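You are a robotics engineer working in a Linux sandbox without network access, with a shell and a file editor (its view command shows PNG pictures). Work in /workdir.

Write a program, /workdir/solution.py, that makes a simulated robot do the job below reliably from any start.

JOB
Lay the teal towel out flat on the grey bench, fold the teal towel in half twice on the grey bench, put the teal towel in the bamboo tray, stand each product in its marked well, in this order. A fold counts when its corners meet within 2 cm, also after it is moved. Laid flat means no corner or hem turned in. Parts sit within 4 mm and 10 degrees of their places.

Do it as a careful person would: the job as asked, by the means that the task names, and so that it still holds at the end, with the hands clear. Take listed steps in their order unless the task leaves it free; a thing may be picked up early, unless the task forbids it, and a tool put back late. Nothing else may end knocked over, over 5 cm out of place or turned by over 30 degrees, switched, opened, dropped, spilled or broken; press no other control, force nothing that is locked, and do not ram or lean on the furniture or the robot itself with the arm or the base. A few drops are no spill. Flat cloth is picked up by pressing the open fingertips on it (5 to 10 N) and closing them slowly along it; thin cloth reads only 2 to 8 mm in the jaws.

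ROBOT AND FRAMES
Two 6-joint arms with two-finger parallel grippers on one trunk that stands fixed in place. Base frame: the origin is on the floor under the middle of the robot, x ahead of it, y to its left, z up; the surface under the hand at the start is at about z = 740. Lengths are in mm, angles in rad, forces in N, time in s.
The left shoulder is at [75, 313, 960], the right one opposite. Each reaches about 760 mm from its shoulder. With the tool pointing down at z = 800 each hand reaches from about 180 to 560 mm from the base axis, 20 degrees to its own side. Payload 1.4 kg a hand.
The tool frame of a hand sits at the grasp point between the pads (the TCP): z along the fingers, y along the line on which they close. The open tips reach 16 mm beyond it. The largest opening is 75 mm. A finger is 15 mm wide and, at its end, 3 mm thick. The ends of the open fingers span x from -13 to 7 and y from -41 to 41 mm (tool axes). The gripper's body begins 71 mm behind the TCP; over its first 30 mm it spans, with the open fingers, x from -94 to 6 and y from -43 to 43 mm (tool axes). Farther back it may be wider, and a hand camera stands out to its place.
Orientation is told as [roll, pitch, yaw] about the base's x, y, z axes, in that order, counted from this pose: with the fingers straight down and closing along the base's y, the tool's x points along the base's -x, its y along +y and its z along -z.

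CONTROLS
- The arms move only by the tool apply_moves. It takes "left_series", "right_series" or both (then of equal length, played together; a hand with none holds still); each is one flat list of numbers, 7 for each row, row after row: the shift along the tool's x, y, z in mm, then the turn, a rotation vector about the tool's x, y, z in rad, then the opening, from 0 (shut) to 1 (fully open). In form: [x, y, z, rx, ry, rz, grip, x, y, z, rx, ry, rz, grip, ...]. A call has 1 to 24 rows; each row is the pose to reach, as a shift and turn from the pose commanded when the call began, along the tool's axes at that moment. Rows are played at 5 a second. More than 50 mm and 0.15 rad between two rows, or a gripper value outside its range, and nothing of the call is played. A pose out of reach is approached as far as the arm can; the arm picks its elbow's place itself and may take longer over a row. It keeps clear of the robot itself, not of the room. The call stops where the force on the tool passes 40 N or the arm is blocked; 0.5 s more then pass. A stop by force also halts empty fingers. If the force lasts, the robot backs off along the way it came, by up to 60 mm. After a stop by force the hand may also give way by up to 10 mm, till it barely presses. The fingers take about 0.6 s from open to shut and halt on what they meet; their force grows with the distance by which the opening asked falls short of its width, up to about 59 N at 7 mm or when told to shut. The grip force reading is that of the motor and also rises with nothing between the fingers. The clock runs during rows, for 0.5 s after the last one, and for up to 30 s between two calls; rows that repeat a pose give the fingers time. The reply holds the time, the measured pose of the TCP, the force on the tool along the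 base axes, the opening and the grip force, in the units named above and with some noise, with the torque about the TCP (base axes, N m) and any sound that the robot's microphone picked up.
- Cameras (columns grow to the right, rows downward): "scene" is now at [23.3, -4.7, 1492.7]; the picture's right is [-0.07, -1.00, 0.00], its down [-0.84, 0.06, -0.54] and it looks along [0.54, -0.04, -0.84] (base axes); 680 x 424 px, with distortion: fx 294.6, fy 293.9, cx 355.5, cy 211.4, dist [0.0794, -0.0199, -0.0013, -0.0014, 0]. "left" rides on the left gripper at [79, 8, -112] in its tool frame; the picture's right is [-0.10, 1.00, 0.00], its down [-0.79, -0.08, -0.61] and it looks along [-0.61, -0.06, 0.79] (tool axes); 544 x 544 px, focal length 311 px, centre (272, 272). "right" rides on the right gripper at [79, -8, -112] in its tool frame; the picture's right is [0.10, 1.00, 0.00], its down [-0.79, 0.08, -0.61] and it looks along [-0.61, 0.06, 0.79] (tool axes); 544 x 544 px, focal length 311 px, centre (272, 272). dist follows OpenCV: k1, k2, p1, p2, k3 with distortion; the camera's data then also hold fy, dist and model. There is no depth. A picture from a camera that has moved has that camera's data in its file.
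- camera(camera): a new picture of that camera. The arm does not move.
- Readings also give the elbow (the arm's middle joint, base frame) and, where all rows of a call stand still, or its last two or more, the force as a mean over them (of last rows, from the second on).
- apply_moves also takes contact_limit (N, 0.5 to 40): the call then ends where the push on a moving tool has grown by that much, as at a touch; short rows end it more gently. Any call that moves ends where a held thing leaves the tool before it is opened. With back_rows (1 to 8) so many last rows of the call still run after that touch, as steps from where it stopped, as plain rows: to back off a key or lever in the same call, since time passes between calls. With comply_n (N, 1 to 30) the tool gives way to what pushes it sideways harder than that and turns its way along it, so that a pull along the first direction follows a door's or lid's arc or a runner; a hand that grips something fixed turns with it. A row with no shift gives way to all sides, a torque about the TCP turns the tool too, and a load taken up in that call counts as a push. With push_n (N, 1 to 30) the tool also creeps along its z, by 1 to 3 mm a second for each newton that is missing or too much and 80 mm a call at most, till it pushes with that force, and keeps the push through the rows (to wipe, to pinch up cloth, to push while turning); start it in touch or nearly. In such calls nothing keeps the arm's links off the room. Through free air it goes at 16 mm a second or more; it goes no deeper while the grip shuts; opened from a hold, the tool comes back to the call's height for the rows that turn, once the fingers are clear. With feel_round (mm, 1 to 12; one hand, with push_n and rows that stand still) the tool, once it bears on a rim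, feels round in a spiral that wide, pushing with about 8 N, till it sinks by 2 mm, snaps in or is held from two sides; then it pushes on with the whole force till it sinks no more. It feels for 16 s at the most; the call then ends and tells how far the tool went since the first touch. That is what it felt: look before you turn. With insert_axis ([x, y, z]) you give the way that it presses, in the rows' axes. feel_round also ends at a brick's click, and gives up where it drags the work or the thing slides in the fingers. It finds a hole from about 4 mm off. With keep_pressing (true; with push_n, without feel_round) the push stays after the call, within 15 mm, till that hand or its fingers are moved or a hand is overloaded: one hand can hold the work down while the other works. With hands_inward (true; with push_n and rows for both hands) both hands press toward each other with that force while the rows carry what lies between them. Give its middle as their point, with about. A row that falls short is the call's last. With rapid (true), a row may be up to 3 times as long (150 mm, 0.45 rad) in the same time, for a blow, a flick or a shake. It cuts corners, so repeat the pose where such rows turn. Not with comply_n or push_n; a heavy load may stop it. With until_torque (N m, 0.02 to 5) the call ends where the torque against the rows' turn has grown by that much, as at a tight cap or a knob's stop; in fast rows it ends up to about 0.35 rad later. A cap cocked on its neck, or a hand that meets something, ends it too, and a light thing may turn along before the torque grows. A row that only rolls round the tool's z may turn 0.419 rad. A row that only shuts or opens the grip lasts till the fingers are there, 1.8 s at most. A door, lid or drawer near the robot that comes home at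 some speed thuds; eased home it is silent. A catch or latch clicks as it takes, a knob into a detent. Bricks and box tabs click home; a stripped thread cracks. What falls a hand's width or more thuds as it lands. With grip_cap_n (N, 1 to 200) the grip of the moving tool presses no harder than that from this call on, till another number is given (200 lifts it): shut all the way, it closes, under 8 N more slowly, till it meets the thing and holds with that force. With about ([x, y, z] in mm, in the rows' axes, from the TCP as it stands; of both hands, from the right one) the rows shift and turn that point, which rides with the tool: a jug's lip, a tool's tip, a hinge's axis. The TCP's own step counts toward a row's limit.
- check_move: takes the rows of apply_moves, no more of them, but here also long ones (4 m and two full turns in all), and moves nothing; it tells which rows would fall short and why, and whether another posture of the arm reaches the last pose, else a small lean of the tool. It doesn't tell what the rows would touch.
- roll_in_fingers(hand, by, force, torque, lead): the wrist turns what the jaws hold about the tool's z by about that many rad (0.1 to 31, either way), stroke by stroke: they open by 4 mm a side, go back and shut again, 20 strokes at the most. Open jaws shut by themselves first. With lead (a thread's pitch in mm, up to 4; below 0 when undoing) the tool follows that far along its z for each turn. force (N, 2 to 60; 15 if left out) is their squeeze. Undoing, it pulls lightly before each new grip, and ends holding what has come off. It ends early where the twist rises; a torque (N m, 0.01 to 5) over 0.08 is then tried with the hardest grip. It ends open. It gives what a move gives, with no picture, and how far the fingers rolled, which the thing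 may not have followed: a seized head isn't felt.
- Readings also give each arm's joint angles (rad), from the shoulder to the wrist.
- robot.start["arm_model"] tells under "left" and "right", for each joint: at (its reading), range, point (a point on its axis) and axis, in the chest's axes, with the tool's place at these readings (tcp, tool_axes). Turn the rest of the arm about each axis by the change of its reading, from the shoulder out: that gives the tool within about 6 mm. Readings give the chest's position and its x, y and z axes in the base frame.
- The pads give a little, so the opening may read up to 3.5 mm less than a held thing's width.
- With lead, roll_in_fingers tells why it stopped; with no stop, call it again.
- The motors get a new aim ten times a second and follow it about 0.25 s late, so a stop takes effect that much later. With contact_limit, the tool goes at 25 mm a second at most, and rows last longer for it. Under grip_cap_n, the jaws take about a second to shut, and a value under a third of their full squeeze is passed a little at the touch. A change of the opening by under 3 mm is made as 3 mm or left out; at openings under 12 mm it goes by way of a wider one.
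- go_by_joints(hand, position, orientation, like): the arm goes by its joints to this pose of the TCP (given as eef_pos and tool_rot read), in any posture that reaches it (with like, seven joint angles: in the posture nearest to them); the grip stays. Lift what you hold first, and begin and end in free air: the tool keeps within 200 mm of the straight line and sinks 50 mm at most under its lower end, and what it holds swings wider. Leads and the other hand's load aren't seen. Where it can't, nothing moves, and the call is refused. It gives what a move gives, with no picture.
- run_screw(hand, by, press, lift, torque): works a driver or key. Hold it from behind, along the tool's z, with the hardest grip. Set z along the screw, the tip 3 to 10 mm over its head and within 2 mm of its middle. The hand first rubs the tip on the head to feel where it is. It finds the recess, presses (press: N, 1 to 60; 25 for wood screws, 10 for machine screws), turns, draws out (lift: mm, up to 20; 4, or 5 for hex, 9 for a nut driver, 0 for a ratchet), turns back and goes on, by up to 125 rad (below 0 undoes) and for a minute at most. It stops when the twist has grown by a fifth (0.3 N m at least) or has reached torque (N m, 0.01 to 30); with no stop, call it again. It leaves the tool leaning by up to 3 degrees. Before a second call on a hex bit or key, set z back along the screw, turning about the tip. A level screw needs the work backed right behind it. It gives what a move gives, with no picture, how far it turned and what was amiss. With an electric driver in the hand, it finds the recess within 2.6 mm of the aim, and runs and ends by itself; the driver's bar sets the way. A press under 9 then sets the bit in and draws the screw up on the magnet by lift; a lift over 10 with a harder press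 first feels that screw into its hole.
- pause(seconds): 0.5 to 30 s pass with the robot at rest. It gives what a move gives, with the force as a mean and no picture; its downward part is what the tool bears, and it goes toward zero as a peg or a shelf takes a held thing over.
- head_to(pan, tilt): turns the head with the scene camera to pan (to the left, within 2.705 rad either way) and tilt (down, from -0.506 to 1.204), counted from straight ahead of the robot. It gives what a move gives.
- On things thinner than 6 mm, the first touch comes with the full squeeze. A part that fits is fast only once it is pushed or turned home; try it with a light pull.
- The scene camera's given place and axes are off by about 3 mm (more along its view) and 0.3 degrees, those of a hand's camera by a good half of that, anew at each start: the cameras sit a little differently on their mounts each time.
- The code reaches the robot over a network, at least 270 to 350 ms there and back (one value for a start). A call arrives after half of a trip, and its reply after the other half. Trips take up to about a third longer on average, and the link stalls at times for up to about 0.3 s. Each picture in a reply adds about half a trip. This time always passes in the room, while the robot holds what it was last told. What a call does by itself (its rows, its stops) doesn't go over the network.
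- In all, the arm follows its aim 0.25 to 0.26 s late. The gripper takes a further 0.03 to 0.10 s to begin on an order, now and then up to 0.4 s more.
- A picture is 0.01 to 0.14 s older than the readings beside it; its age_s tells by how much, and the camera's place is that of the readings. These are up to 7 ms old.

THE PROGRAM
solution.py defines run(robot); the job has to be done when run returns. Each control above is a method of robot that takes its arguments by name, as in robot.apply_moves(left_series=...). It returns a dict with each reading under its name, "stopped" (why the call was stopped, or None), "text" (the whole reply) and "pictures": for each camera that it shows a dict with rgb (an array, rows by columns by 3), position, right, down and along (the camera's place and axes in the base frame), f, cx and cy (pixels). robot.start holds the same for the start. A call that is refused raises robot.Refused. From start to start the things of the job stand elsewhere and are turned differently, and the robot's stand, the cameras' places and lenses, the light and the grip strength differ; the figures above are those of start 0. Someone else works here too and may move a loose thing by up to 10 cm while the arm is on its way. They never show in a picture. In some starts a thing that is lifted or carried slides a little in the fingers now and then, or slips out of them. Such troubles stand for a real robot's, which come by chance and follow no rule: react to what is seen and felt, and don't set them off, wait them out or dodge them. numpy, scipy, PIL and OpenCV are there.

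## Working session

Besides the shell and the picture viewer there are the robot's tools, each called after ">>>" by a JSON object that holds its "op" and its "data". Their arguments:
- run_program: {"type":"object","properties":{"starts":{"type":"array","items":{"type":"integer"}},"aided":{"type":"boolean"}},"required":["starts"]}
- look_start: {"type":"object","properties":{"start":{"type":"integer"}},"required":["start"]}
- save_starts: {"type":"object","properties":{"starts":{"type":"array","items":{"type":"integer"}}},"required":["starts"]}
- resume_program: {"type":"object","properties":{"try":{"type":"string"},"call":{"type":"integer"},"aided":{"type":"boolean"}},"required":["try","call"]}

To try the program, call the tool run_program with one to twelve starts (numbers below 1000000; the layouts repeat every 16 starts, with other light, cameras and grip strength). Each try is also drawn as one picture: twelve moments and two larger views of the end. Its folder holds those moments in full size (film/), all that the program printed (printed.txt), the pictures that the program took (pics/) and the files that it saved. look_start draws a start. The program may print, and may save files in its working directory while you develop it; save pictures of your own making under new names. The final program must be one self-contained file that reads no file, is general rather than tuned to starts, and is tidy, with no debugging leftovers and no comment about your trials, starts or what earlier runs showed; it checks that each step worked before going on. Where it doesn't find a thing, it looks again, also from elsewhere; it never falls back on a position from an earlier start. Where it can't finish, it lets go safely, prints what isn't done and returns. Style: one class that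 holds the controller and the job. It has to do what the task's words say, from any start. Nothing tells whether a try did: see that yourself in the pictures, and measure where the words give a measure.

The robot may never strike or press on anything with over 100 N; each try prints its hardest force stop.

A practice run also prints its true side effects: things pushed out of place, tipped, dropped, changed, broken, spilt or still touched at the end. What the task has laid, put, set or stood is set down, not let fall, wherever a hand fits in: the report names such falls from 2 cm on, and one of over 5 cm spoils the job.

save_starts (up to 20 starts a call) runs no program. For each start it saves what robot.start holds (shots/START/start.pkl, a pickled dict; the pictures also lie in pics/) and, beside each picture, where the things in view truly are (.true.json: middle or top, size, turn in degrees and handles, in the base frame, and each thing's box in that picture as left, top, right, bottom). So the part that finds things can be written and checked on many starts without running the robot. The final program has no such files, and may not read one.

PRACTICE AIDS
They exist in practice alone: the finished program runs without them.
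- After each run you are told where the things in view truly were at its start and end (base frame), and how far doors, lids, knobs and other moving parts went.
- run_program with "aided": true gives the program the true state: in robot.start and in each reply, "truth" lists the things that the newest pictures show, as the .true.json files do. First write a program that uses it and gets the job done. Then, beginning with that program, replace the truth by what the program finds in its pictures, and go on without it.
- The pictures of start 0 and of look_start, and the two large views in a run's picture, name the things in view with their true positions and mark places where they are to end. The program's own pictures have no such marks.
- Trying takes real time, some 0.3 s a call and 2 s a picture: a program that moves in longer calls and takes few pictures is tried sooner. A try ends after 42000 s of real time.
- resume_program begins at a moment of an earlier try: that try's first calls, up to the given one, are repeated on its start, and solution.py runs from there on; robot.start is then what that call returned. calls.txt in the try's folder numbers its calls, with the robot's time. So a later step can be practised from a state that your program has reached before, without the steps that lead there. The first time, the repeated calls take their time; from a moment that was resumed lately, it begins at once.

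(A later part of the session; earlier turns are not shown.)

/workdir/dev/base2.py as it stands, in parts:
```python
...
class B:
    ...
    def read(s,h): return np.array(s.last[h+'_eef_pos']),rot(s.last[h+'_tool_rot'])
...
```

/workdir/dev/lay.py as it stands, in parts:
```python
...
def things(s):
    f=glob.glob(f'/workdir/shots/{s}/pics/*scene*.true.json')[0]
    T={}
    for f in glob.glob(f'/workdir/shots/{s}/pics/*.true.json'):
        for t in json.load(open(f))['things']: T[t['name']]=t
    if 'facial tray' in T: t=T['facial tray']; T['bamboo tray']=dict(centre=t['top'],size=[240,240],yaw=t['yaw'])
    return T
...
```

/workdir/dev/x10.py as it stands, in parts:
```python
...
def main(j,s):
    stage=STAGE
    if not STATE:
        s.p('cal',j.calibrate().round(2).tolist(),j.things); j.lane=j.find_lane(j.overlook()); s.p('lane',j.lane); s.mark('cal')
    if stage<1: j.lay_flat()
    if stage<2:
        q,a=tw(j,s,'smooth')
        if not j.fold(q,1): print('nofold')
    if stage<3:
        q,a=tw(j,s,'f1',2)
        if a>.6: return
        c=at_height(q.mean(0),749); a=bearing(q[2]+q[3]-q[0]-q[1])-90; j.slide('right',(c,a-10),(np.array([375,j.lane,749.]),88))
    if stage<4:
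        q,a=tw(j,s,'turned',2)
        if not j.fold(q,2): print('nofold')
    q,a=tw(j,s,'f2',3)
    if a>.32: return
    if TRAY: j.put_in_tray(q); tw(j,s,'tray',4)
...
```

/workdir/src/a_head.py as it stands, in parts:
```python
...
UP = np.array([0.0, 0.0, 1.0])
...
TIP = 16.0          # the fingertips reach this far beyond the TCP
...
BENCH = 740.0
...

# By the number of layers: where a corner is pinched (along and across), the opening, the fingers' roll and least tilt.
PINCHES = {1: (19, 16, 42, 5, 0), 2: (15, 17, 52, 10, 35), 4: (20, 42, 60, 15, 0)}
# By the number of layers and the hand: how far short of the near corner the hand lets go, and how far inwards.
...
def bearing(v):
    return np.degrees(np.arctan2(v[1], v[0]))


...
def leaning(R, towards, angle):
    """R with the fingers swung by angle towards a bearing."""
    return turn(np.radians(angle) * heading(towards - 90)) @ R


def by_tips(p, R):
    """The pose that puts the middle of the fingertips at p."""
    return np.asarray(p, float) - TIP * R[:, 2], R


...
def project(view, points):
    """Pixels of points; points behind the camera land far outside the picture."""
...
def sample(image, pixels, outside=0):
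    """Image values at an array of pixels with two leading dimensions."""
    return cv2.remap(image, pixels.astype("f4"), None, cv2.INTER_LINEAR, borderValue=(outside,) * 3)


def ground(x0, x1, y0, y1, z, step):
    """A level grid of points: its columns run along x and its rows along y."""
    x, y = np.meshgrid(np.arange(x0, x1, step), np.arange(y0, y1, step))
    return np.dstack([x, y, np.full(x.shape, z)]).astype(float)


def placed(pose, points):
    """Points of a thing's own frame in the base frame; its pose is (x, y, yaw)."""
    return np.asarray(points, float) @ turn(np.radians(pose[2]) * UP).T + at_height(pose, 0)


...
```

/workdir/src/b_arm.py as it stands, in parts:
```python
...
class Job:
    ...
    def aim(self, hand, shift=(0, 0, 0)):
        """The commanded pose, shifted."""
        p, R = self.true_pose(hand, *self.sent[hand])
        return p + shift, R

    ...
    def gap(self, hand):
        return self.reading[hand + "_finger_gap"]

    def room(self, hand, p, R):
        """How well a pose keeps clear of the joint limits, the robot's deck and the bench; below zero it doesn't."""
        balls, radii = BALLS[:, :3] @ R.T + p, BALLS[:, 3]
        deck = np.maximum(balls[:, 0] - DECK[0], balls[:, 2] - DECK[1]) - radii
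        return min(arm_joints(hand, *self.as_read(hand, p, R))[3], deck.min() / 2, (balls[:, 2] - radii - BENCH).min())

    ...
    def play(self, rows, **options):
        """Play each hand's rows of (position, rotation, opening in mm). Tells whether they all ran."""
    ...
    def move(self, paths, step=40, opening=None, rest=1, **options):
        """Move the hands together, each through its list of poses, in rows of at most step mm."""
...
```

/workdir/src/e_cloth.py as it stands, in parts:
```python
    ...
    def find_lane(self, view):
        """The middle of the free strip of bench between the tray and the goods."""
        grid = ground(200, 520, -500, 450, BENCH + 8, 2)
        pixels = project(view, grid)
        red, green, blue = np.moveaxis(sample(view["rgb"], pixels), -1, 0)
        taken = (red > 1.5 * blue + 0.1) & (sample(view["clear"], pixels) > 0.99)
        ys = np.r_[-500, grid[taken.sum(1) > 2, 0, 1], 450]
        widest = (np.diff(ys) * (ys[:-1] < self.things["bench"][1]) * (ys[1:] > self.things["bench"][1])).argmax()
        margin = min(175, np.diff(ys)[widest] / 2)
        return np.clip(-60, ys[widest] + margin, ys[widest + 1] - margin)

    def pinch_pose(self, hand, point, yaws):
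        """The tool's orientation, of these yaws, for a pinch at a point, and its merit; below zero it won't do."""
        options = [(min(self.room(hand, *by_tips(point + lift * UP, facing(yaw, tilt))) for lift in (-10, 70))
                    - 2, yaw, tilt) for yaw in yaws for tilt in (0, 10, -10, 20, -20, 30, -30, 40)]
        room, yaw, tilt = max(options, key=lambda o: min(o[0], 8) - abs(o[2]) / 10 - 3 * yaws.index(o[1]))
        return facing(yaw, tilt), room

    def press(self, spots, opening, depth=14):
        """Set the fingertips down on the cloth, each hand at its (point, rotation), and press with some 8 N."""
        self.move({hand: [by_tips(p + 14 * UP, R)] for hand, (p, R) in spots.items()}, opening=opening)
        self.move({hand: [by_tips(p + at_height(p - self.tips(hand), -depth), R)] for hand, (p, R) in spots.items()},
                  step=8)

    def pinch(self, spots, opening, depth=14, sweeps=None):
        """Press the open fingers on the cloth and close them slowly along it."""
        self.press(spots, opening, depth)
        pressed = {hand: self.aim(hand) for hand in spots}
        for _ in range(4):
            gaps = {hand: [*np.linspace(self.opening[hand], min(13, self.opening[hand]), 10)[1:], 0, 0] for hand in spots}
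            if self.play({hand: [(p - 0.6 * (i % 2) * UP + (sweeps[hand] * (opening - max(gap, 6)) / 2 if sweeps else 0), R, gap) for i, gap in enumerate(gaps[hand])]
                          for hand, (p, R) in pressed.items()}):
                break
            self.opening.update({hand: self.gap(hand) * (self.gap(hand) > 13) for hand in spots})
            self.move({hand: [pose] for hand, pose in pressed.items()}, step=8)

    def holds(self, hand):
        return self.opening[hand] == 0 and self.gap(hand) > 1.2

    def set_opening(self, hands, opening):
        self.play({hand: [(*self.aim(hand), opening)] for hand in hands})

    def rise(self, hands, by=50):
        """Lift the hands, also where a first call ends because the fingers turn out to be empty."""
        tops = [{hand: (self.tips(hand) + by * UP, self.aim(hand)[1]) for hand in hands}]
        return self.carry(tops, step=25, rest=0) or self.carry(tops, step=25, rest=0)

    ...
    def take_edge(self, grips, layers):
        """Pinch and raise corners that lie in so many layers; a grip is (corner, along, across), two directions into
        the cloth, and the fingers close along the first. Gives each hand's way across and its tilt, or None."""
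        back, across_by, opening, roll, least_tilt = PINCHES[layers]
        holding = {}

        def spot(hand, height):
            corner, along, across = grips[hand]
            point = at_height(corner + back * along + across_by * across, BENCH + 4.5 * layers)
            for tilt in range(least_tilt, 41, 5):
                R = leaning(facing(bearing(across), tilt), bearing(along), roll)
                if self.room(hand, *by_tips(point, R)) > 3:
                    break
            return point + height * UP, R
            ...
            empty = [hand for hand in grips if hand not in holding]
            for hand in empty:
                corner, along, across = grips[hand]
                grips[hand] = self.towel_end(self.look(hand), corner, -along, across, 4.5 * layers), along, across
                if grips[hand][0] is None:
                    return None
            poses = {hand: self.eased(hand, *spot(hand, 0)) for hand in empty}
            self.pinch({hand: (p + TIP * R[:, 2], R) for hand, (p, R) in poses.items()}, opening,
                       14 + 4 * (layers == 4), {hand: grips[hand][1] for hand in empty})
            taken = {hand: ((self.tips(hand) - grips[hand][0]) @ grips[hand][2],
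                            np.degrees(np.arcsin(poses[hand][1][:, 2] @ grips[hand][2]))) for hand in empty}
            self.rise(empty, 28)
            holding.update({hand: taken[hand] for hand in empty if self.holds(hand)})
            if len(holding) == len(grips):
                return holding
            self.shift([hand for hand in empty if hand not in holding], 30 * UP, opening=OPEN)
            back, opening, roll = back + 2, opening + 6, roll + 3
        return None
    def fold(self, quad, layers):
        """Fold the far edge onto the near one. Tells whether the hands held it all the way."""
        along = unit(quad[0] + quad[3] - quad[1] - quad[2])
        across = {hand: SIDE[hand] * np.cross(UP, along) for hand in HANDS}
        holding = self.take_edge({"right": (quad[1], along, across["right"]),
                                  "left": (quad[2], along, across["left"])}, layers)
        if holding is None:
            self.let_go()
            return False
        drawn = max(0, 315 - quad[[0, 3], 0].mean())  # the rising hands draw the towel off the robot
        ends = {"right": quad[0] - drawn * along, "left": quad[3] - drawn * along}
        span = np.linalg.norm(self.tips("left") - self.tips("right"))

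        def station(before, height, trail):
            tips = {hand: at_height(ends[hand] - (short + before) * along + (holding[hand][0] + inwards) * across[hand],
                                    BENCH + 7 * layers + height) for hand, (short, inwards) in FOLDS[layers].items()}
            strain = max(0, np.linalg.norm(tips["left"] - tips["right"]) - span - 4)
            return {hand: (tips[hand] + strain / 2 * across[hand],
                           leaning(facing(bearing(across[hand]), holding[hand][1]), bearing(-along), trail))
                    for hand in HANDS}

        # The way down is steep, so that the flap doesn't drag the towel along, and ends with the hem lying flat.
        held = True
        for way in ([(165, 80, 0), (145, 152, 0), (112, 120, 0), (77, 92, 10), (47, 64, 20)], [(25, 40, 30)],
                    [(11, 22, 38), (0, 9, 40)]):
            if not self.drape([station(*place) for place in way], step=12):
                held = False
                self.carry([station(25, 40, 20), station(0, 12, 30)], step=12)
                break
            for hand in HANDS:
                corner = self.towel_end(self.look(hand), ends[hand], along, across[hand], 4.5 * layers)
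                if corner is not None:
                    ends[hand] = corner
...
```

```bash
cd /workdir && python3 - <<'E'
import re
p='src/e_cloth.py'; s=open(p).read()
a=s.index('        grid = ground(200, 520'); b=s.index('    def pinch_pose')
s=s[:a]+'''        grid = ground(200, 565, -500, 450, BENCH + 8, 2)
        red, _, blue = np.moveaxis(sample(view["rgb"], project(view, grid)), -1, 0)
        wooden = grid[(red > 1.5 * blue + 0.1).sum(1) > 2, 0, 1]
        right = placed(self.things["tray"], [(x, y, 0) for x in (-120, 120) for y in (-120, 120)])[:, 1].max()
        left = wooden[wooden > right + 100].min(initial=450)
        margin = min(175, (left - right) / 2)
        return np.clip(-60, right + margin, left - margin)

'''+s[b:]
a=s.index('    def pinch(self'); b=s.index('    def holds')
s=s[:a]+'''    def pinch(self, spots, opening, depth=14, sweeps=None):
        """Press the open fingers on the cloth and close them slowly along it. With a sweep (direction, roll) the
        leading finger stays where it is, and the hand rolls on so that the other one keeps down on the bench."""
        self.press(spots, opening, depth)
        pressed = {hand: self.aim(hand) for hand in spots}

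        def row(hand, index, gap):
            p, R = pressed[hand]
            direction, roll = sweeps[hand] if sweeps else (np.zeros(3), 0)
            closed = (opening - max(gap, 6)) / 2
            share = min(1, (opening / max(gap, 6) - 1) / (opening / 20 - 1))
            tips = p + TIP * R[:, 2] + closed * direction - 0.6 * (index % 2) * UP
            return *by_tips(tips, leaning(R, bearing(direction), share * roll)), gap

        for _ in range(4):
            if self.play({hand: [row(hand, i, gap) for i, gap in enumerate(
                    [*np.linspace(self.opening[hand], min(13, self.opening[hand]), 13)[1:], 0, 0])] for hand in spots}):
                break
            self.opening.update({hand: self.gap(hand) * (self.gap(hand) > 13) for hand in spots})
            self.move({hand: [row(hand, 0, self.gap(hand))[:2]] for hand in spots}, step=8)

'''+s[b:]
s=s.replace('''        back, across_by, opening, roll, least_tilt = PINCHES[layers]
        holding = {}
''','''        back, across_by, opening, roll, more_roll, least_tilt = PINCHES[layers]
        holding = {}

        def sweep(hand, p, R):
            along = grips[hand][1]
            tips = p + TIP * R[:, 2] + opening / 2 * along
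            return along, next((angle for angle in range(more_roll, 0, -2)
                                if self.room(hand, *by_tips(tips, leaning(R, bearing(along), angle))) > 1), 0)
''')
s=s.replace('''{hand: grips[hand][1] for hand in empty})
''','''{hand: sweep(hand, *pose) for hand, pose in poses.items()})
            self.robot.p('SWEEP', {hand: sweep(hand, *pose)[1] for hand, pose in poses.items()})
''')
s=s.replace('max(0, 315 - quad','max(0, 285 - quad')
s=s.replace('''([(165, 80, 0), (145, 152, 0), (112, 120, 0), (77, 92, 10), (47, 64, 20)], [(25, 40, 30)],
                    [(11, 22, 38), (0, 9, 40)]):''','''([(165, 80, 0), (145, 152, 0), (112, 120, 0), (77, 92, 0), (47, 64, 0)], [(25, 40, 20)],
                    [(11, 22, 35), (0, 9, 40)]):''')
open(p,'w').write(s)
p='src/a_head.py'; s=open(p).read()
s=s.replace('''# By the number of layers: where a corner is pinched (along and across), the opening, the fingers' roll and least tilt.
PINCHES = {1: (19, 16, 42, 5, 0), 2: (15, 17, 52, 10, 35), 4: (20, 42, 60, 15, 0)}''','''# By the number of layers: where a corner is pinched (along and across), the opening, the fingers' roll, how much
# that grows as they close, and their least tilt.
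PINCHES = {1: (19, 16, 42, 5, 0, 0), 2: (13, 17, 54, 8, 14, 35), 4: (16, 42, 66, 12, 24, 0)}''')
open(p,'w').write(s)
p='dev/x10.py'; s=open(p).read()
s=s.replace('np.array([375,j.lane,749.])','np.array([348,j.lane,749.])').replace('TRAY=0','TRAY=1')
open(p,'w').write(s)
E
python3 dev/build.py x10; cat dev/wlog.py dev/rolls.py dev/top.py dev/zoom.py
```

```text
import sys,glob,re
for d in sorted(glob.glob(f'/workdir/runs/{sys.argv[1]}*')):
    o=[]
    for l in open(d+'/out.txt'):
        if l.startswith('W'):
            n=re.findall(r'None|-?\d+\.?\d*',l); f=lambda v:'-' if v=='None' else str(round(float(v)))
            o.append(f"{l[2]}{f(n[0])} w{f(n[3])} s{f(n[4])}"+(';' if l[2]=='r' else ''))
        if 'MARK f1' in l: o.append('\n   ')
        if '>>' in l: o.append('!'+l[9:60].replace(' ','_')[:int(sys.argv[2]) if len(sys.argv)>2 else 28])
    print(d.split('start')[1],' '.join(o))
exec(open('/workdir/dev/grid.py').read().split("if __name__")[0])
for d in sorted(glob.glob(f'/workdir/runs/{sys.argv[1]}*')):
    j,f,log=load(d); o=[]; prev=None
    for n,k,r,state,where,i in log:
        if 'left_eef_pos' in r: j.reading=r
        if n=='apply_moves' and where[:2]==['pinch','take_edge']:
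            j.errors=pickle.loads(state)[0]
            for h in HANDS:
                if h+'_series' in k:
                    j.reading=prev; p,R=j.pose(h); j.reading=r
                    y=R[:,1]*(np.sign(R[0,1]) if where[2]=='fold' else -np.sign(R[1,1]))
                    o.append(f"{i}{h[0]} roll{-np.degrees(np.arcsin(y[2])):.0f} tilt{np.degrees(np.arcsin(R[2,0])):.0f} g{r[h+'_finger_gap']}")
        if 'left_eef_pos' in r: prev=r
    print(d.split('start')[1],' | '.join(o))
"top.py RUN idx,idx cols size: enlarged rectified scene pictures around the towel"
exec(open('/workdir/dev/grid.py').read().split("if __name__")[0])
ims=[]; idx=[int(a) for a in sys.argv[2].split(',')]
for pre in sys.argv[1].split(','):
  for d in sorted(glob.glob(f'/workdir/runs/{pre}*')):
    j,V=views(d,('scene',))
    for i in idx:
        if -len(V)<=i<len(V):
            v=V[i]; t=v['truth'].get('teal towel'); c=t['centre']; R=int(sys.argv[5]) if len(sys.argv)>5 else 130
            im,_=level(v,(c[0]-R,c[0]+R,c[1]-R,c[1]+R),0,R/200)
            cv2.putText(im,f"{d.split('start')[1]} #{v['n']}",(4,22),0,.8,(0,0,0),2); ims.append(im)
sheet(ims,int(sys.argv[3]),S=int(sys.argv[4]))
exec(open('/workdir/dev/grid.py').read().split("if __name__")[0])
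ims=[]
for pre in sys.argv[1].split(','):
  for d in sorted(glob.glob(f'/workdir/runs/{pre}*')):
    st=pickle.load(open(d+'/states.pkl','rb'))
    if 'f2' not in st: continue
    a,b=st['turned'][0],st['f2'][0]
    j,V=views(d,('right',),lambda i,w:a<i<b)
    for v in [V[int(k)] for k in sys.argv[2].split(',')]:
        im=show(v)
        for k,q in enumerate(v['truth'].get('teal towel',{}).get('own_corners',[])): cv2.circle(im,tuple(project(v,q).astype(int)),3,[(0,0,255),(0,255,255),(255,0,255),(255,0,0)][k],-1)
        im=im[0:400,60:460].copy(); cv2.putText(im,f"{d.split('start')[1]} #{v['n']}",(230,26),0,.9,(0,0,200),2); ims.append(im)
sheet(ims,int(sys.argv[3]),S=int(sys.argv[4]))
```

>>> {"op": "run_program", "data": {"starts": [48,49,50,51,52,53,54,59], "aided": true}}

```text
start 48: the program ran to its end; ended at 338 s after 155 calls; force stops 2, the hardest at 40 N; side effects: facial teal towel is still touched; picture: runs/045_start48/film.png
truly, at the start (base frame, mm): teal towel middle [404.0, 1.0, 758.0], its own corners [[280.0, -23.0, 743.0], [403.0, -98.0, 743.0], [526.0, -28.0, 743.0], [370.0, 110.0, 743.0]], 35% lying open; grey bench top [600.0, -55.0, 740.0], turned -90.0 degrees; facial tray top [399.0, -414.0, 745.0], turned -112.0 degrees; facial caddy middle [657.0, 210.0, 750.0], turned 38.0 degrees; small cleanser bottle middle [473.0, 266.0, 792.0], turned -85.0 degrees; small toner bottle middle [478.0, 198.0, 788.0], turned -85.0 degrees; small serum bottle middle [467.0, 334.0, 781.0], turned -85.0 degrees; small mask jar middle [410.0, 193.0, 769.0], turned -85.0 degrees; small cream jar middle [399.0, 328.0, 768.0], turned -85.0 degrees; small eye gel vial middle [405.0, 261.0, 776.0], turned -85.0 degrees;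 goods board middle [439.0, 263.0, 744.0], turned -85.0 degrees; bamboo tray middle [399.0, -414.0, 751.0], turned -112.0 degrees
truly, at the end (base frame, mm): teal towel middle [308.0, -52.0, 754.0], its own corners [[237.0, -115.0, 782.0], [225.0, -116.0, 772.0], [228.0, -110.0, 748.0], [225.0, -106.0, 743.0]], 27% lying open; grey bench top [600.0, -55.0, 740.0], turned -90.0 degrees; facial tray top [399.0, -414.0, 745.0], turned -112.0 degrees; facial caddy middle [657.0, 210.0, 750.0], turned 38.0 degrees; small cleanser bottle middle [473.0, 266.0, 792.0], turned -85.0 degrees; small toner bottle middle [478.0, 198.0, 788.0], turned -85.0 degrees; small serum bottle middle [467.0, 334.0, 781.0], turned -85.0 degrees; small mask jar middle [410.0, 193.0, 769.0], turned -85.0 degrees; small cream jar middle [399.0, 328.0, 768.0], turned -85.0 degrees; small eye gel vial middle [405.0, 261.0, 776.0], turned -85.0 degrees; goods board middle [439.0, 263.0, 744.0], turned -85.0 degrees; bamboo tray middle [399.0, -414.0, 751.0], turned -112.0 degrees
smooth 0.99 0.98 196 | f1 [[4,11,14],[-3,1,8]] [153,314,152,310] | turned [[-10,6,14],[-2,-2,6]] [310,149,306,152] | f2 [[-2,-3,6],[-7,-5,11],[6,-7,17],13] [154,151,151,155] | EXC Refused('1.04 is not a number from 0 to 1')

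start 49: the program ran to its end; ended at 280 s after 123 calls; force stops 0; side effects: none; picture: runs/045_start49/film.png
truly, at the start (base frame, mm): teal towel middle [404.0, 1.0, 758.0], its own corners [[280.0, -23.0, 743.0], [403.0, -98.0, 743.0], [526.0, -28.0, 743.0], [370.0, 110.0, 743.0]], 35% lying open; grey bench top [600.0, -55.0, 740.0], turned -90.0 degrees; facial tray top [405.0, -368.0, 745.0], turned -71.0 degrees; facial caddy middle [634.0, 233.0, 750.0], turned 106.0 degrees; small cleanser bottle middle [462.0, 247.0, 792.0], turned -90.0 degrees; small toner bottle middle [463.0, 179.0, 788.0], turned -90.0 degrees; small serum bottle middle [461.0, 315.0, 781.0], turned -90.0 degrees; small mask jar middle [395.0, 178.0, 769.0], turned -90.0 degrees; small cream jar middle [393.0, 314.0, 768.0], turned -90.0 degrees; small eye gel vial middle [394.0, 246.0, 776.0], turned -90.0 degrees; goods board middle [428.0, 247.0, 744.0], turned -90.0 degrees; bamboo tray middle [405.0, -368.0, 751.0], turned -71.0 degrees
truly, at the end (base frame, mm): teal towel middle [413.0, -380.0, 759.0], its own corners [[378.0, -453.0, 768.0], [369.0, -475.0, 759.0], [373.0, -483.0, 752.0], [378.0, -481.0, 748.0]], 27% lying open; grey bench top [600.0, -55.0, 740.0], turned -90.0 degrees; facial tray top [405.0, -368.0, 745.0], turned -71.0 degrees; facial caddy middle [634.0, 233.0, 750.0], turned 106.0 degrees; small cleanser bottle middle [462.0, 247.0, 792.0], turned -90.0 degrees; small toner bottle middle [463.0, 179.0, 788.0], turned -90.0 degrees; small serum bottle middle [461.0, 315.0, 781.0], turned -90.0 degrees; small mask jar middle [395.0, 178.0, 769.0], turned -90.0 degrees; small cream jar middle [393.0, 314.0, 768.0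], turned -90.0 degrees; small eye gel vial middle [394.0, 246.0, 776.0], turned -90.0 degrees; bamboo tray middle [405.0, -368.0, 751.0], turned -71.0 degrees; goods board middle [428.0, 247.0, 744.0], turned -90.0 degrees
smooth 0.99 1.01 151 | f1 [[-5,11,13],[1,7,8]] [150,314,148,314] | turned [[-10,-3,13],[-8,2,8]] [311,149,314,152] | f2 [[-7,1,4],[-3,12,10],[15,27,23],34] [159,146,165,150] | tray [[-5,-2,4],[-9,6,11],[0,28,20],30] [131,163,156,153] |

start 50: the program ran to its end; ended at 239 s after 103 calls; force stops 0; side effects: none; picture: runs/045_start50/film.png
truly, at the start (base frame, mm): teal towel middle [404.0, 1.0, 758.0], its own corners [[280.0, -23.0, 743.0], [403.0, -98.0, 743.0], [526.0, -28.0, 743.0], [370.0, 110.0, 743.0]], 35% lying open; grey bench top [600.0, -55.0, 740.0], turned -90.0 degrees; facial tray top [350.0, -352.0, 745.0], turned -75.0 degrees; facial caddy middle [654.0, 155.0, 750.0], turned 75.0 degrees; small cleanser bottle middle [466.0, 233.0, 792.0], turned -92.0 degrees; small toner bottle middle [464.0, 165.0, 788.0], turned -92.0 degrees; small serum bottle middle [467.0, 301.0, 781.0], turned -92.0 degrees; small mask jar middle [396.0, 167.0, 769.0], turned -92.0 degrees; small cream jar middle [399.0, 303.0, 768.0], turned -92.0 degrees; small eye gel vial middle [398.0, 235.0, 776.0], turned -92.0 degrees; bamboo tray middle [350.0, -352.0, 751.0], turned -75.0 degrees; goods board middle [432.0, 234.0, 744.0], turned -92.0 degrees
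truly, at the end (base frame, mm): teal towel middle [342.0, -351.0, 759.0], its own corners [[332.0, -447.0, 767.0], [309.0, -453.0, 749.0], [289.0, -438.0, 753.0], [300.0, -439.0, 748.0]], 29% lying open; grey bench top [600.0, -55.0, 740.0], turned -90.0 degrees; facial tray top [350.0, -352.0, 745.0], turned -75.0 degrees; facial caddy middle [654.0, 155.0, 750.0], turned 75.0 degrees; small cleanser bottle middle [466.0, 233.0, 792.0], turned -92.0 degrees; small toner bottle middle [464.0, 165.0, 788.0], turned -92.0 degrees; small serum bottle middle [467.0, 301.0, 781.0], turned -92.0 degrees; small mask jar middle [396.0, 167.0, 769.0], turned -92.0 degrees; small cream jar middle [399.0, 303.0, 768.0], turned -92.0 degrees; small eye gel vial middle [398.0, 235.0, 776.0], turned -92.0 degrees; bamboo tray middle [350.0, -352.0, 751.0], turned -75.0 degrees; goods board middle [432.0, 234.0, 744.0], turned -92.0 degrees
smooth 0.97 0.98 106 | f1 [[-5,11,13],[16,9,4]] [151,316,160,307] | turned [[-10,-3,11],[-7,17,4]] [308,151,311,156] | f2 [[-10,16,4],[-4,9,6],[15,22,20],26] [155,152,148,155] | tray [[-11,1,5],[9,-14,1],[32,-8,19],43] [131,162,150,170] |

start 51: the program ran to its end; ended at 287 s after 123 calls; force stops 0; side effects: none; picture: runs/045_start51/film.png
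truly, at the start (base frame, mm): teal towel middle [404.0, 1.0, 758.0], its own corners [[280.0, -23.0, 743.0], [403.0, -98.0, 743.0], [526.0, -28.0, 743.0], [370.0, 110.0, 743.0]], 35% lying open; grey bench top [600.0, -55.0, 740.0], turned -90.0 degrees; facial tray top [434.0, -433.0, 745.0], turned -121.0 degrees; facial caddy middle [640.0, 126.0, 750.0], turned -130.0 degrees; small cleanser bottle middle [474.0, 276.0, 792.0], turned -84.0 degrees; small toner bottle middle [482.0, 208.0, 788.0], turned -84.0 degrees; small serum bottle middle [467.0, 344.0, 781.0], turned -84.0 degrees; small mask jar middle [414.0, 201.0, 769.0], turned -84.0 degrees; small cream jar middle [399.0, 336.0, 768.0], turned -84.0 degrees; small eye gel vial middle [407.0, 268.0, 776.0], turned -84.0 degrees; goods board middle [441.0, 272.0, 744.0], turned -84.0 degrees; bamboo tray middle [434.0, -433.0, 751.0], turned -121.0 degrees
truly, at the end (base frame, mm): teal towel middle [423.0, -441.0, 759.0], its own corners [[337.0, -468.0, 768.0], [318.0, -466.0, 757.0], [318.0, -460.0, 753.0], [328.0, -454.0, 748.0]], 27% lying open; grey bench top [600.0, -55.0, 740.0], turned -90.0 degrees; facial tray top [434.0, -433.0, 745.0], turned -121.0 degrees; facial caddy middle [640.0, 126.0, 750.0], turned -130.0 degrees; small cleanser bottle middle [474.0, 276.0, 792.0], turned -84.0 degrees; small toner bottle middle [482.0, 208.0, 788.0], turned -84.0 degrees; small serum bottle middle [467.0, 344.0, 781.0], turned -84.0 degrees; small mask jar middle [414.0, 201.0, 769.0], turned -84.0 degrees; small cream jar middle [399.0, 336.0, 768.0], turned -84.0 degrees; small eye gel vial middle [407.0, 268.0, 776.0], turned -84.0 degrees; bamboo tray middle [434.0, -433.0, 751.0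], turned -121.0 degrees; goods board middle [441.0, 272.0, 744.0], turned -84.0 degrees
smooth 1.0 0.99 157 | f1 [[-1,15,16],[4,11,5]] [153,313,147,319] | turned [[-14,1,16],[-10,4,5]] [315,148,311,152] | f2 [[-9,3,3],[-8,3,9],[9,16,22],22] [159,149,148,151] | tray [[-10,-6,5],[-10,-12,9],[9,-14,20],20] [152,149,146,148] |

start 52: the program ran to its end; ended at 260 s after 103 calls; force stops 0; side effects: none; picture: runs/045_start52/film.png
truly, at the start (base frame, mm): teal towel middle [404.0, 1.0, 758.0], its own corners [[280.0, -23.0, 743.0], [403.0, -98.0, 743.0], [526.0, -28.0, 743.0], [370.0, 110.0, 743.0]], 35% lying open; grey bench top [600.0, -55.0, 740.0], turned -90.0 degrees; facial caddy middle [647.0, 181.0, 750.0], turned 169.0 degrees; small cleanser bottle middle [468.0, 219.0, 792.0], turned -97.0 degrees; small toner bottle middle [460.0, 152.0, 788.0], turned -97.0 degrees; small serum bottle middle [477.0, 287.0, 781.0], turned -97.0 degrees; small mask jar middle [392.0, 160.0, 769.0], turned -97.0 degrees; small cream jar middle [409.0, 295.0, 768.0], turned -97.0 degrees; small eye gel vial middle [401.0, 228.0, 776.0], turned -97.0 degrees; goods board middle [435.0, 224.0, 744.0], turned -97.0 degrees; bamboo tray middle [365.0, -434.0, 751.0], turned -77.0 degrees
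truly, at the end (base frame, mm): teal towel middle [364.0, -443.0, 760.0], its own corners [[349.0, -531.0, 769.0], [315.0, -540.0, 756.0], [328.0, -542.0, 753.0], [324.0, -531.0, 748.0]], 26% lying open; grey bench top [600.0, -55.0, 740.0], turned -90.0 degrees; facial tray top [365.0, -434.0, 745.0], turned -77.0 degrees; facial caddy middle [647.0, 181.0, 750.0], turned 169.0 degrees; small cleanser bottle middle [468.0, 219.0, 792.0], turned -97.0 degrees; small toner bottle middle [460.0, 152.0, 788.0], turned -97.0 degrees; small serum bottle middle [477.0, 287.0, 781.0], turned -97.0 degrees; small mask jar middle [392.0, 160.0, 769.0], turned -97.0 degrees; small cream jar middle [409.0, 295.0, 768.0], turned -97.0 degrees; small eye gel vial middle [401.0, 228.0, 776.0], turned -97.0 degrees; bamboo tray middle [365.0, -434.0, 751.0], turned -77.0 degrees; goods board middle [435.0, 224.0, 744.0], turned -97.0 degrees
smooth 1.0 0.99 129 | f1 [[-4,13,13],[-1,7,7]] [152,315,151,315] | turned [[-12,-3,13],[-6,-1,6]] [310,149,314,153] | nofold
f2 [[-4,-3,5],[-20,5,6],[16,10,19],36] [169,147,148,144] | tray [[4,-11,5],[-9,-9,8],[25,0,21],35] [141,160,142,145] |

start 53: the program ran to its end; ended at 241 s after 103 calls; force stops 0; side effects: none; picture: runs/045_start53/film.png
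truly, at the start (base frame, mm): teal towel middle [404.0, 1.0, 758.0], its own corners [[280.0, -23.0, 743.0], [403.0, -98.0, 743.0], [526.0, -28.0, 743.0], [370.0, 110.0, 743.0]], 35% lying open; grey bench top [600.0, -55.0, 740.0], turned -90.0 degrees; facial tray top [401.0, -438.0, 745.0], turned -100.0 degrees; facial caddy middle [677.0, 196.0, 750.0], turned 147.0 degrees; small cleanser bottle middle [485.0, 215.0, 792.0], turned -98.0 degrees; small toner bottle middle [476.0, 147.0, 788.0], turned -98.0 degrees; small serum bottle middle [495.0, 282.0, 781.0], turned -98.0 degrees; small mask jar middle [408.0, 157.0, 769.0], turned -98.0 degrees; small cream jar middle [427.0, 292.0, 768.0], turned -98.0 degrees; small eye gel vial middle [418.0, 224.0, 776.0], turned -98.0 degrees; goods board middle [451.0, 219.0, 744.0], turned -98.0 degrees
truly, at the end (base frame, mm): teal towel middle [399.0, -450.0, 757.0], its own corners [[327.0, -512.0, 769.0], [314.0, -511.0, 760.0], [314.0, -512.0, 753.0], [314.0, -511.0, 748.0]], 26% lying open; grey bench top [600.0, -55.0, 740.0], turned -90.0 degrees; facial tray top [401.0, -438.0, 745.0], turned -100.0 degrees; facial caddy middle [677.0, 196.0, 750.0], turned 147.0 degrees; small cleanser bottle middle [486.0, 215.0, 792.0], turned -98.0 degrees; small toner bottle middle [474.0, 148.0, 788.0], turned -100.0 degrees; small serum bottle middle [495.0, 283.0, 781.0], turned -98.0 degrees; small mask jar middle [409.0, 157.0, 769.0], turned -98.0 degrees; small cream jar middle [427.0, 292.0, 768.0], turned -97.0 degrees; small eye gel vial middle [418.0, 224.0, 776.0], turned -98.0 degrees; bamboo tray middle [401.0, -438.0, 751.0], turned -100.0 degrees; goods board middle [452.0, 220.0, 744.0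], turned -97.0 degrees
smooth 0.99 0.98 112 | f1 [[2,8,14],[-1,4,9]] [153,311,149,310] | turned [[-8,2,14],[-6,-1,9]] [310,149,309,152] | f2 [[-6,-2,6],[-9,4,10],[3,8,28],13] [156,148,151,153] | tray [[0,-1,5],[0,0,12],[13,-1,21],13] [144,161,148,152] |

start 54: the program ran to its end; ended at 477 s after 189 calls; force stops 0; side effects: none; picture: runs/045_start54/film.png
truly, at the start (base frame, mm): teal towel middle [404.0, 1.0, 758.0], its own corners [[280.0, -23.0, 743.0], [403.0, -98.0, 743.0], [526.0, -28.0, 743.0], [370.0, 110.0, 743.0]], 35% lying open; grey bench top [600.0, -55.0, 740.0], turned -90.0 degrees; facial tray top [407.0, -380.0, 745.0], turned -73.0 degrees; facial caddy middle [656.0, 152.0, 750.0], turned 155.0 degrees; small cleanser bottle middle [472.0, 240.0, 792.0], turned -99.0 degrees; small toner bottle middle [461.0, 173.0, 788.0], turned -99.0 degrees; small serum bottle middle [482.0, 307.0, 781.0], turned -99.0 degrees; small mask jar middle [394.0, 183.0, 769.0], turned -99.0 degrees; small cream jar middle [415.0, 318.0, 768.0], turned -99.0 degrees; small eye gel vial middle [405.0, 250.0, 776.0], turned -99.0 degrees; goods board middle [438.0, 245.0, 744.0], turned -99.0 degrees; bamboo tray middle [407.0, -380.0, 751.0], turned -73.0 degrees
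truly, at the end (base frame, mm): teal towel middle [325.0, -65.0, 752.0], its own corners [[238.0, -136.0, 743.0], [257.0, -116.0, 762.0], [242.0, -116.0, 755.0], [231.0, -133.0, 753.0]], 28% lying open; grey bench top [600.0, -55.0, 740.0], turned -90.0 degrees; facial tray top [407.0, -380.0, 745.0], turned -73.0 degrees; facial caddy middle [656.0, 152.0, 750.0], turned 155.0 degrees; small cleanser bottle middle [472.0, 240.0, 792.0], turned -99.0 degrees; small toner bottle middle [461.0, 173.0, 788.0], turned -99.0 degrees; small serum bottle middle [482.0, 307.0, 781.0], turned -99.0 degrees; small mask jar middle [394.0, 183.0, 769.0], turned -99.0 degrees; small cream jar middle [415.0, 318.0, 768.0], turned -99.0 degrees; small eye gel vial middle [405.0, 250.0, 776.0], turned -99.0 degrees; bamboo tray middle [407.0, -380.0, 751.0], turned -73.0 degrees; goods board middle [438.0, 245.0, 744.0], turned -99.0 degrees
smooth 0.99 0.99 349 | f1 [[2,5,13],[3,12,16]] [151,314,147,315] | turned [[-6,2,13],[-12,2,16]] [315,152,308,153] | nofold
f2 [[11,17,2],[26,17,9],[7,-3,-10],31] [163,152,174,153] | EXC Refused('1.04 is not a number from 0 to 1')

start 59: the program ran to its end; ended at 229 s after 103 calls; force stops 0; side effects: none; picture: runs/045_start59/film.png
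truly, at the start (base frame, mm): teal towel middle [404.0, 1.0, 758.0], its own corners [[280.0, -23.0, 743.0], [403.0, -98.0, 743.0], [526.0, -28.0, 743.0], [370.0, 110.0, 743.0]], 35% lying open; grey bench top [600.0, -55.0, 740.0], turned -90.0 degrees; facial tray top [324.0, -349.0, 745.0], turned -85.0 degrees; facial caddy middle [637.0, 149.0, 750.0], turned 8.0 degrees; small cleanser bottle middle [469.0, 241.0, 792.0], turned -84.0 degrees; small toner bottle middle [476.0, 174.0, 788.0], turned -84.0 degrees; small serum bottle middle [453.0, 383.0, 752.0], turned -172.0 degrees; small mask jar middle [408.0, 167.0, 769.0], turned -84.0 degrees; small cream jar middle [394.0, 302.0, 768.0], turned -84.0 degrees; small eye gel vial middle [401.0, 234.0, 776.0], turned -84.0 degrees; goods board middle [435.0, 238.0, 744.0], turned -84.0 degrees; bamboo tray middle [324.0, -349.0, 751.0], turned -85.0 degrees
truly, at the end (base frame, mm): teal towel middle [320.0, -358.0, 759.0], its own corners [[286.0, -442.0, 776.0], [273.0, -454.0, 754.0], [274.0, -453.0, 748.0], [283.0, -436.0, 748.0]], 26% lying open; grey bench top [600.0, -55.0, 740.0], turned -90.0 degrees; facial tray top [324.0, -349.0, 745.0], turned -85.0 degrees; facial caddy middle [637.0, 149.0, 750.0], turned 8.0 degrees; small cleanser bottle middle [469.0, 241.0, 792.0], turned -84.0 degrees; small toner bottle middle [476.0, 174.0, 788.0], turned -84.0 degrees; small serum bottle middle [453.0, 383.0, 752.0], turned -172.0 degrees; small mask jar middle [408.0, 167.0, 769.0], turned -84.0 degrees; small cream jar middle [394.0, 302.0, 768.0], turned -84.0 degrees; small eye gel vial middle [401.0, 234.0, 776.0], turned -84.0 degrees; bamboo tray middle [324.0, -349.0, 751.0], turned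 -85.0 degrees; goods board middle [435.0, 238.0, 744.0], turned -84.0 degrees
smooth 1.0 1.0 101 | f1 [[-5,8,14],[-1,6,11]] [153,319,148,316] | turned [[-6,-3,12],[-7,0,10]] [306,152,314,154] | f2 [[-5,-2,5],[-5,1,11],[13,13,23],23] [159,149,149,154] | tray [[-9,-17,0],[-10,-18,6],[3,-6,28],20] [143,161,144,150] |
```

```bash
cd /workdir && python3 dev/top.py 045 -3,-2,-1 6 260 120; python3 dev/wlog.py 045; grep -h SWEEP runs/045*/out.txt | tr '\n' ' '
```

```text
48 l257 w- s98 r260 w- s106; l258 w- s54 r263 w- s53; l256 w- s36 r262 w- s33; 
    l243 w- s121 r236 w- s112; l246 w- s47 r236 w- s52; l248 w- s24 r234 w- s36; !"right_hand_out_of_reach,_ap !"right_hand_out_of_reach,_ap !"right_hand_out_of_reach,_ap !'stops_so_far:_1,_the_hardes !'stops_so_far:_1,_the_hardes !'stops_so_far:_2,_the_hardes !'stops_so_far:_2,_the_hardes !'stops_so_far:_2,_the_hardes !'stops_so_far:_2,_the_hardes !'stops_so_far:_2,_the_hardes !'stops_so_far:_2,_the_hardes !'stops_so_far:_2,_the_hardes !'stops_so_far:_2,_the_hardes
49 l259 w- s101 r266 w- s95; l260 w- s55 r267 w- s53; l254 w- s39 r265 w- s33; 
    r252 w- s95; r254 w- s51; l248 w- s69 r253 w- s34;
50 l235 w- s124 r255 w- s106; l237 w- s52 r255 w- s53; l236 w- s31 r249 w- s35; 
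    l245 w- s115 r255 w- s94; l249 w- s44 r250 w- s55; l244 w- s33 r244 w- s38;
51 l258 w- s103 r264 w- s101; l259 w- s53 r264 w- s56; l254 w- s34 r261 w- s35; 
    l248 w- s113 r253 w- s98; l250 w- s49 r251 w- s49; l246 w- s35 r248 w- s34;
52 l261 w- s98 r265 w- s97; l263 w- s53 r266 w- s55; l261 w- s33 r265 w- s32; 
    l244 w- s115 r257 w- s98; l235 w- s57 r256 w- s55; !"left_hand_out_of_reach,_app !"left_hand_out_of_reach,_app !"left_hand_out_of_reach,_app
53 l259 w- s100 r263 w- s99; l259 w- s55 r263 w- s51; l253 w- s41 r261 w- s33; 
    l242 w- s117 r242 w- s110; l244 w- s47 r242 w- s50; l244 w- s33 r239 w- s34;
54 !'stopped_in_row_6_(left_hand !'stopped_in_row_3_(right_han !'stopped_in_row_11_(right_ha l263 w- s98 r272 w- s96; l264 w- s60 r268 w- s59; l261 w- s40 r260 w- s41; 
    r240 w- s114; r229 w- s65; !"right_hand_out_of_reach,_ap !"right_hand_out_of_reach,_ap !"right_hand_out_of_reach,_ap !"right_hand_out_of_reach,_ap !"right_hand_out_of_reach,_ap !"right_hand_out_of_reach,_ap
59 !"right_hand_out_of_reach,_ap l257 w- s104 r261 w- s104; l260 w- s53 r261 w- s56; l254 w- s39 r259 w- s34; 
    l247 w- s113 r247 w- s105; l248 w- s46 r248 w- s53; l237 w- s35 r240 w- s41;
SWEEP {'right': 0, 'left': 0} SWEEP {'right': 0, 'left': 0} SWEEP {'right': 0, 'left': 0} SWEEP {'right': 14, 'left': 8} SWEEP {'right': 0} SWEEP {'right': 24} SWEEP {'right': 0, 'left': 0} SWEEP {'right': 0, 'left': 0} SWEEP {'right': 14, 'left': 8} SWEEP {'right': 24} SWEEP {'right': 0, 'left': 0} SWEEP {'right': 14, 'left': 10} SWEEP {'right': 24} SWEEP {'right': 0, 'left': 0} SWEEP {'right': 0, 'left': 0} SWEEP {'right': 14, 'left': 8} SWEEP {'right': 24} SWEEP {'right': 0, 'left': 0} SWEEP {'right': 14, 'left': 10} SWEEP {'right': 24} SWEEP {'right': 0, 'left': 0} SWEEP {'right': 14, 'left':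 12} SWEEP {'right': 24} SWEEP {'right': 0, 'left': 0} SWEEP {'right': 0, 'left': 0} SWEEP {'right': 0, 'left': 0} SWEEP {'right': 14, 'left': 12} SWEEP {'right': 0} SWEEP {'right': 0} SWEEP {'right': 0, 'left': 0} SWEEP {'right': 14, 'left': 8} SWEEP {'right': 24} 
```

View /workdir/tmp/a.png

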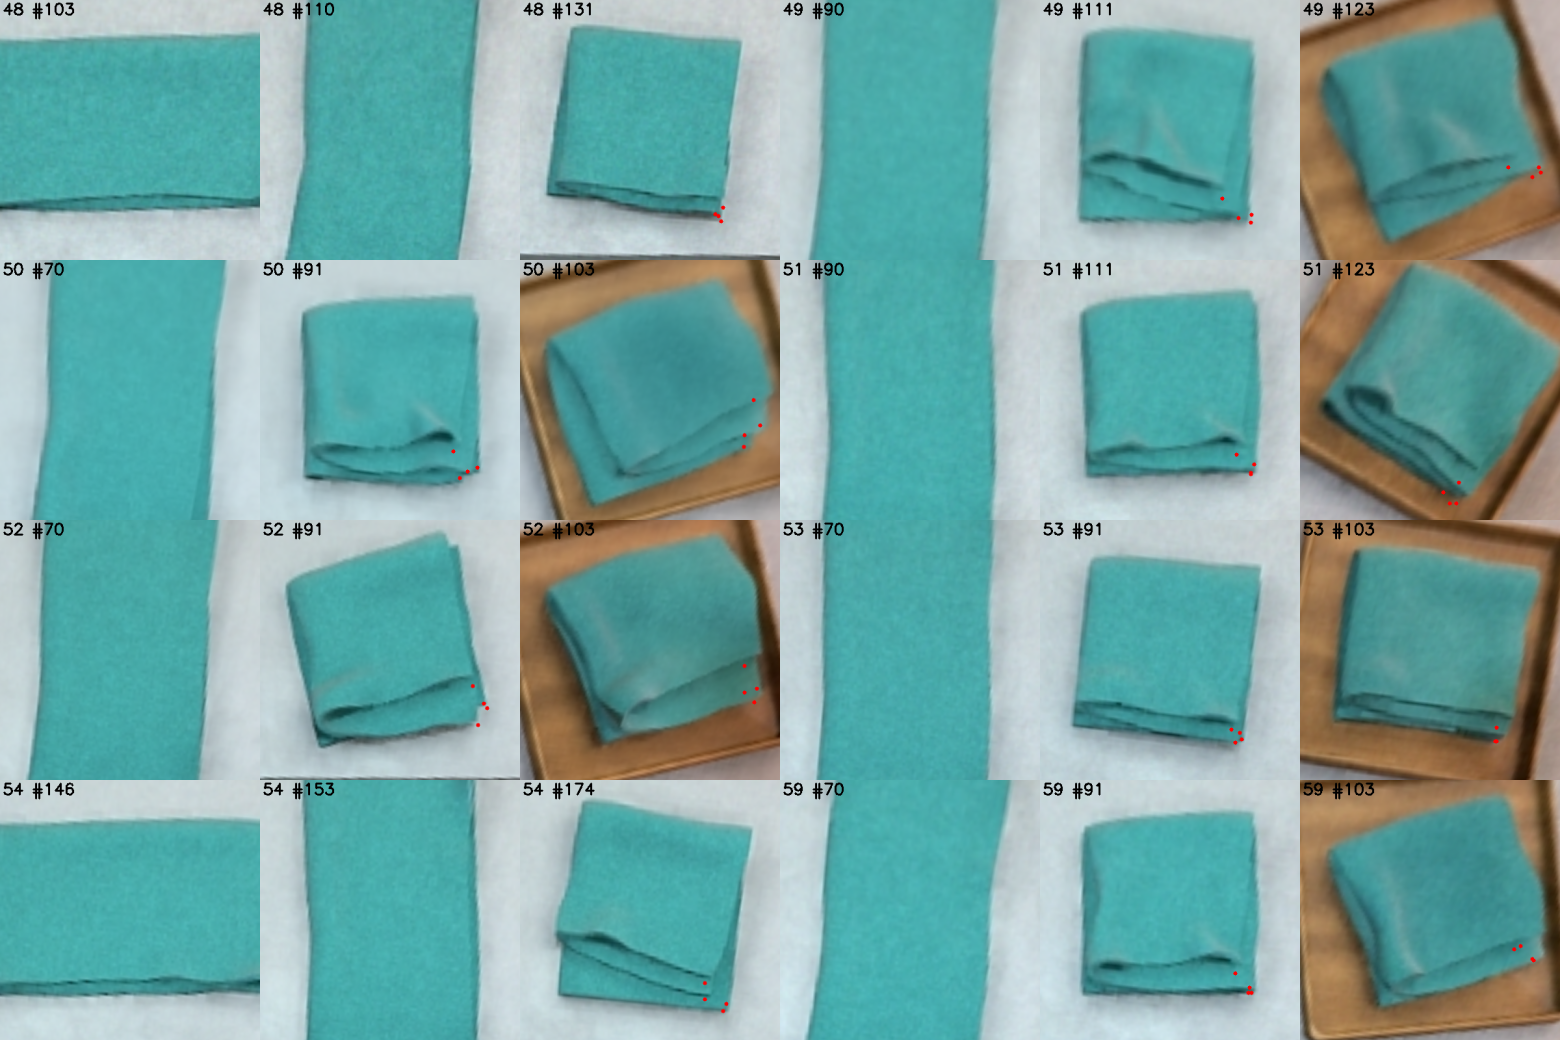

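```bash
cd /workdir && python3 dev/zoom.py 045_start48,045_start49,045_start50,045_start51,045_start53,045_start59 -3,-1 4 390
```

```text
(no output)
```

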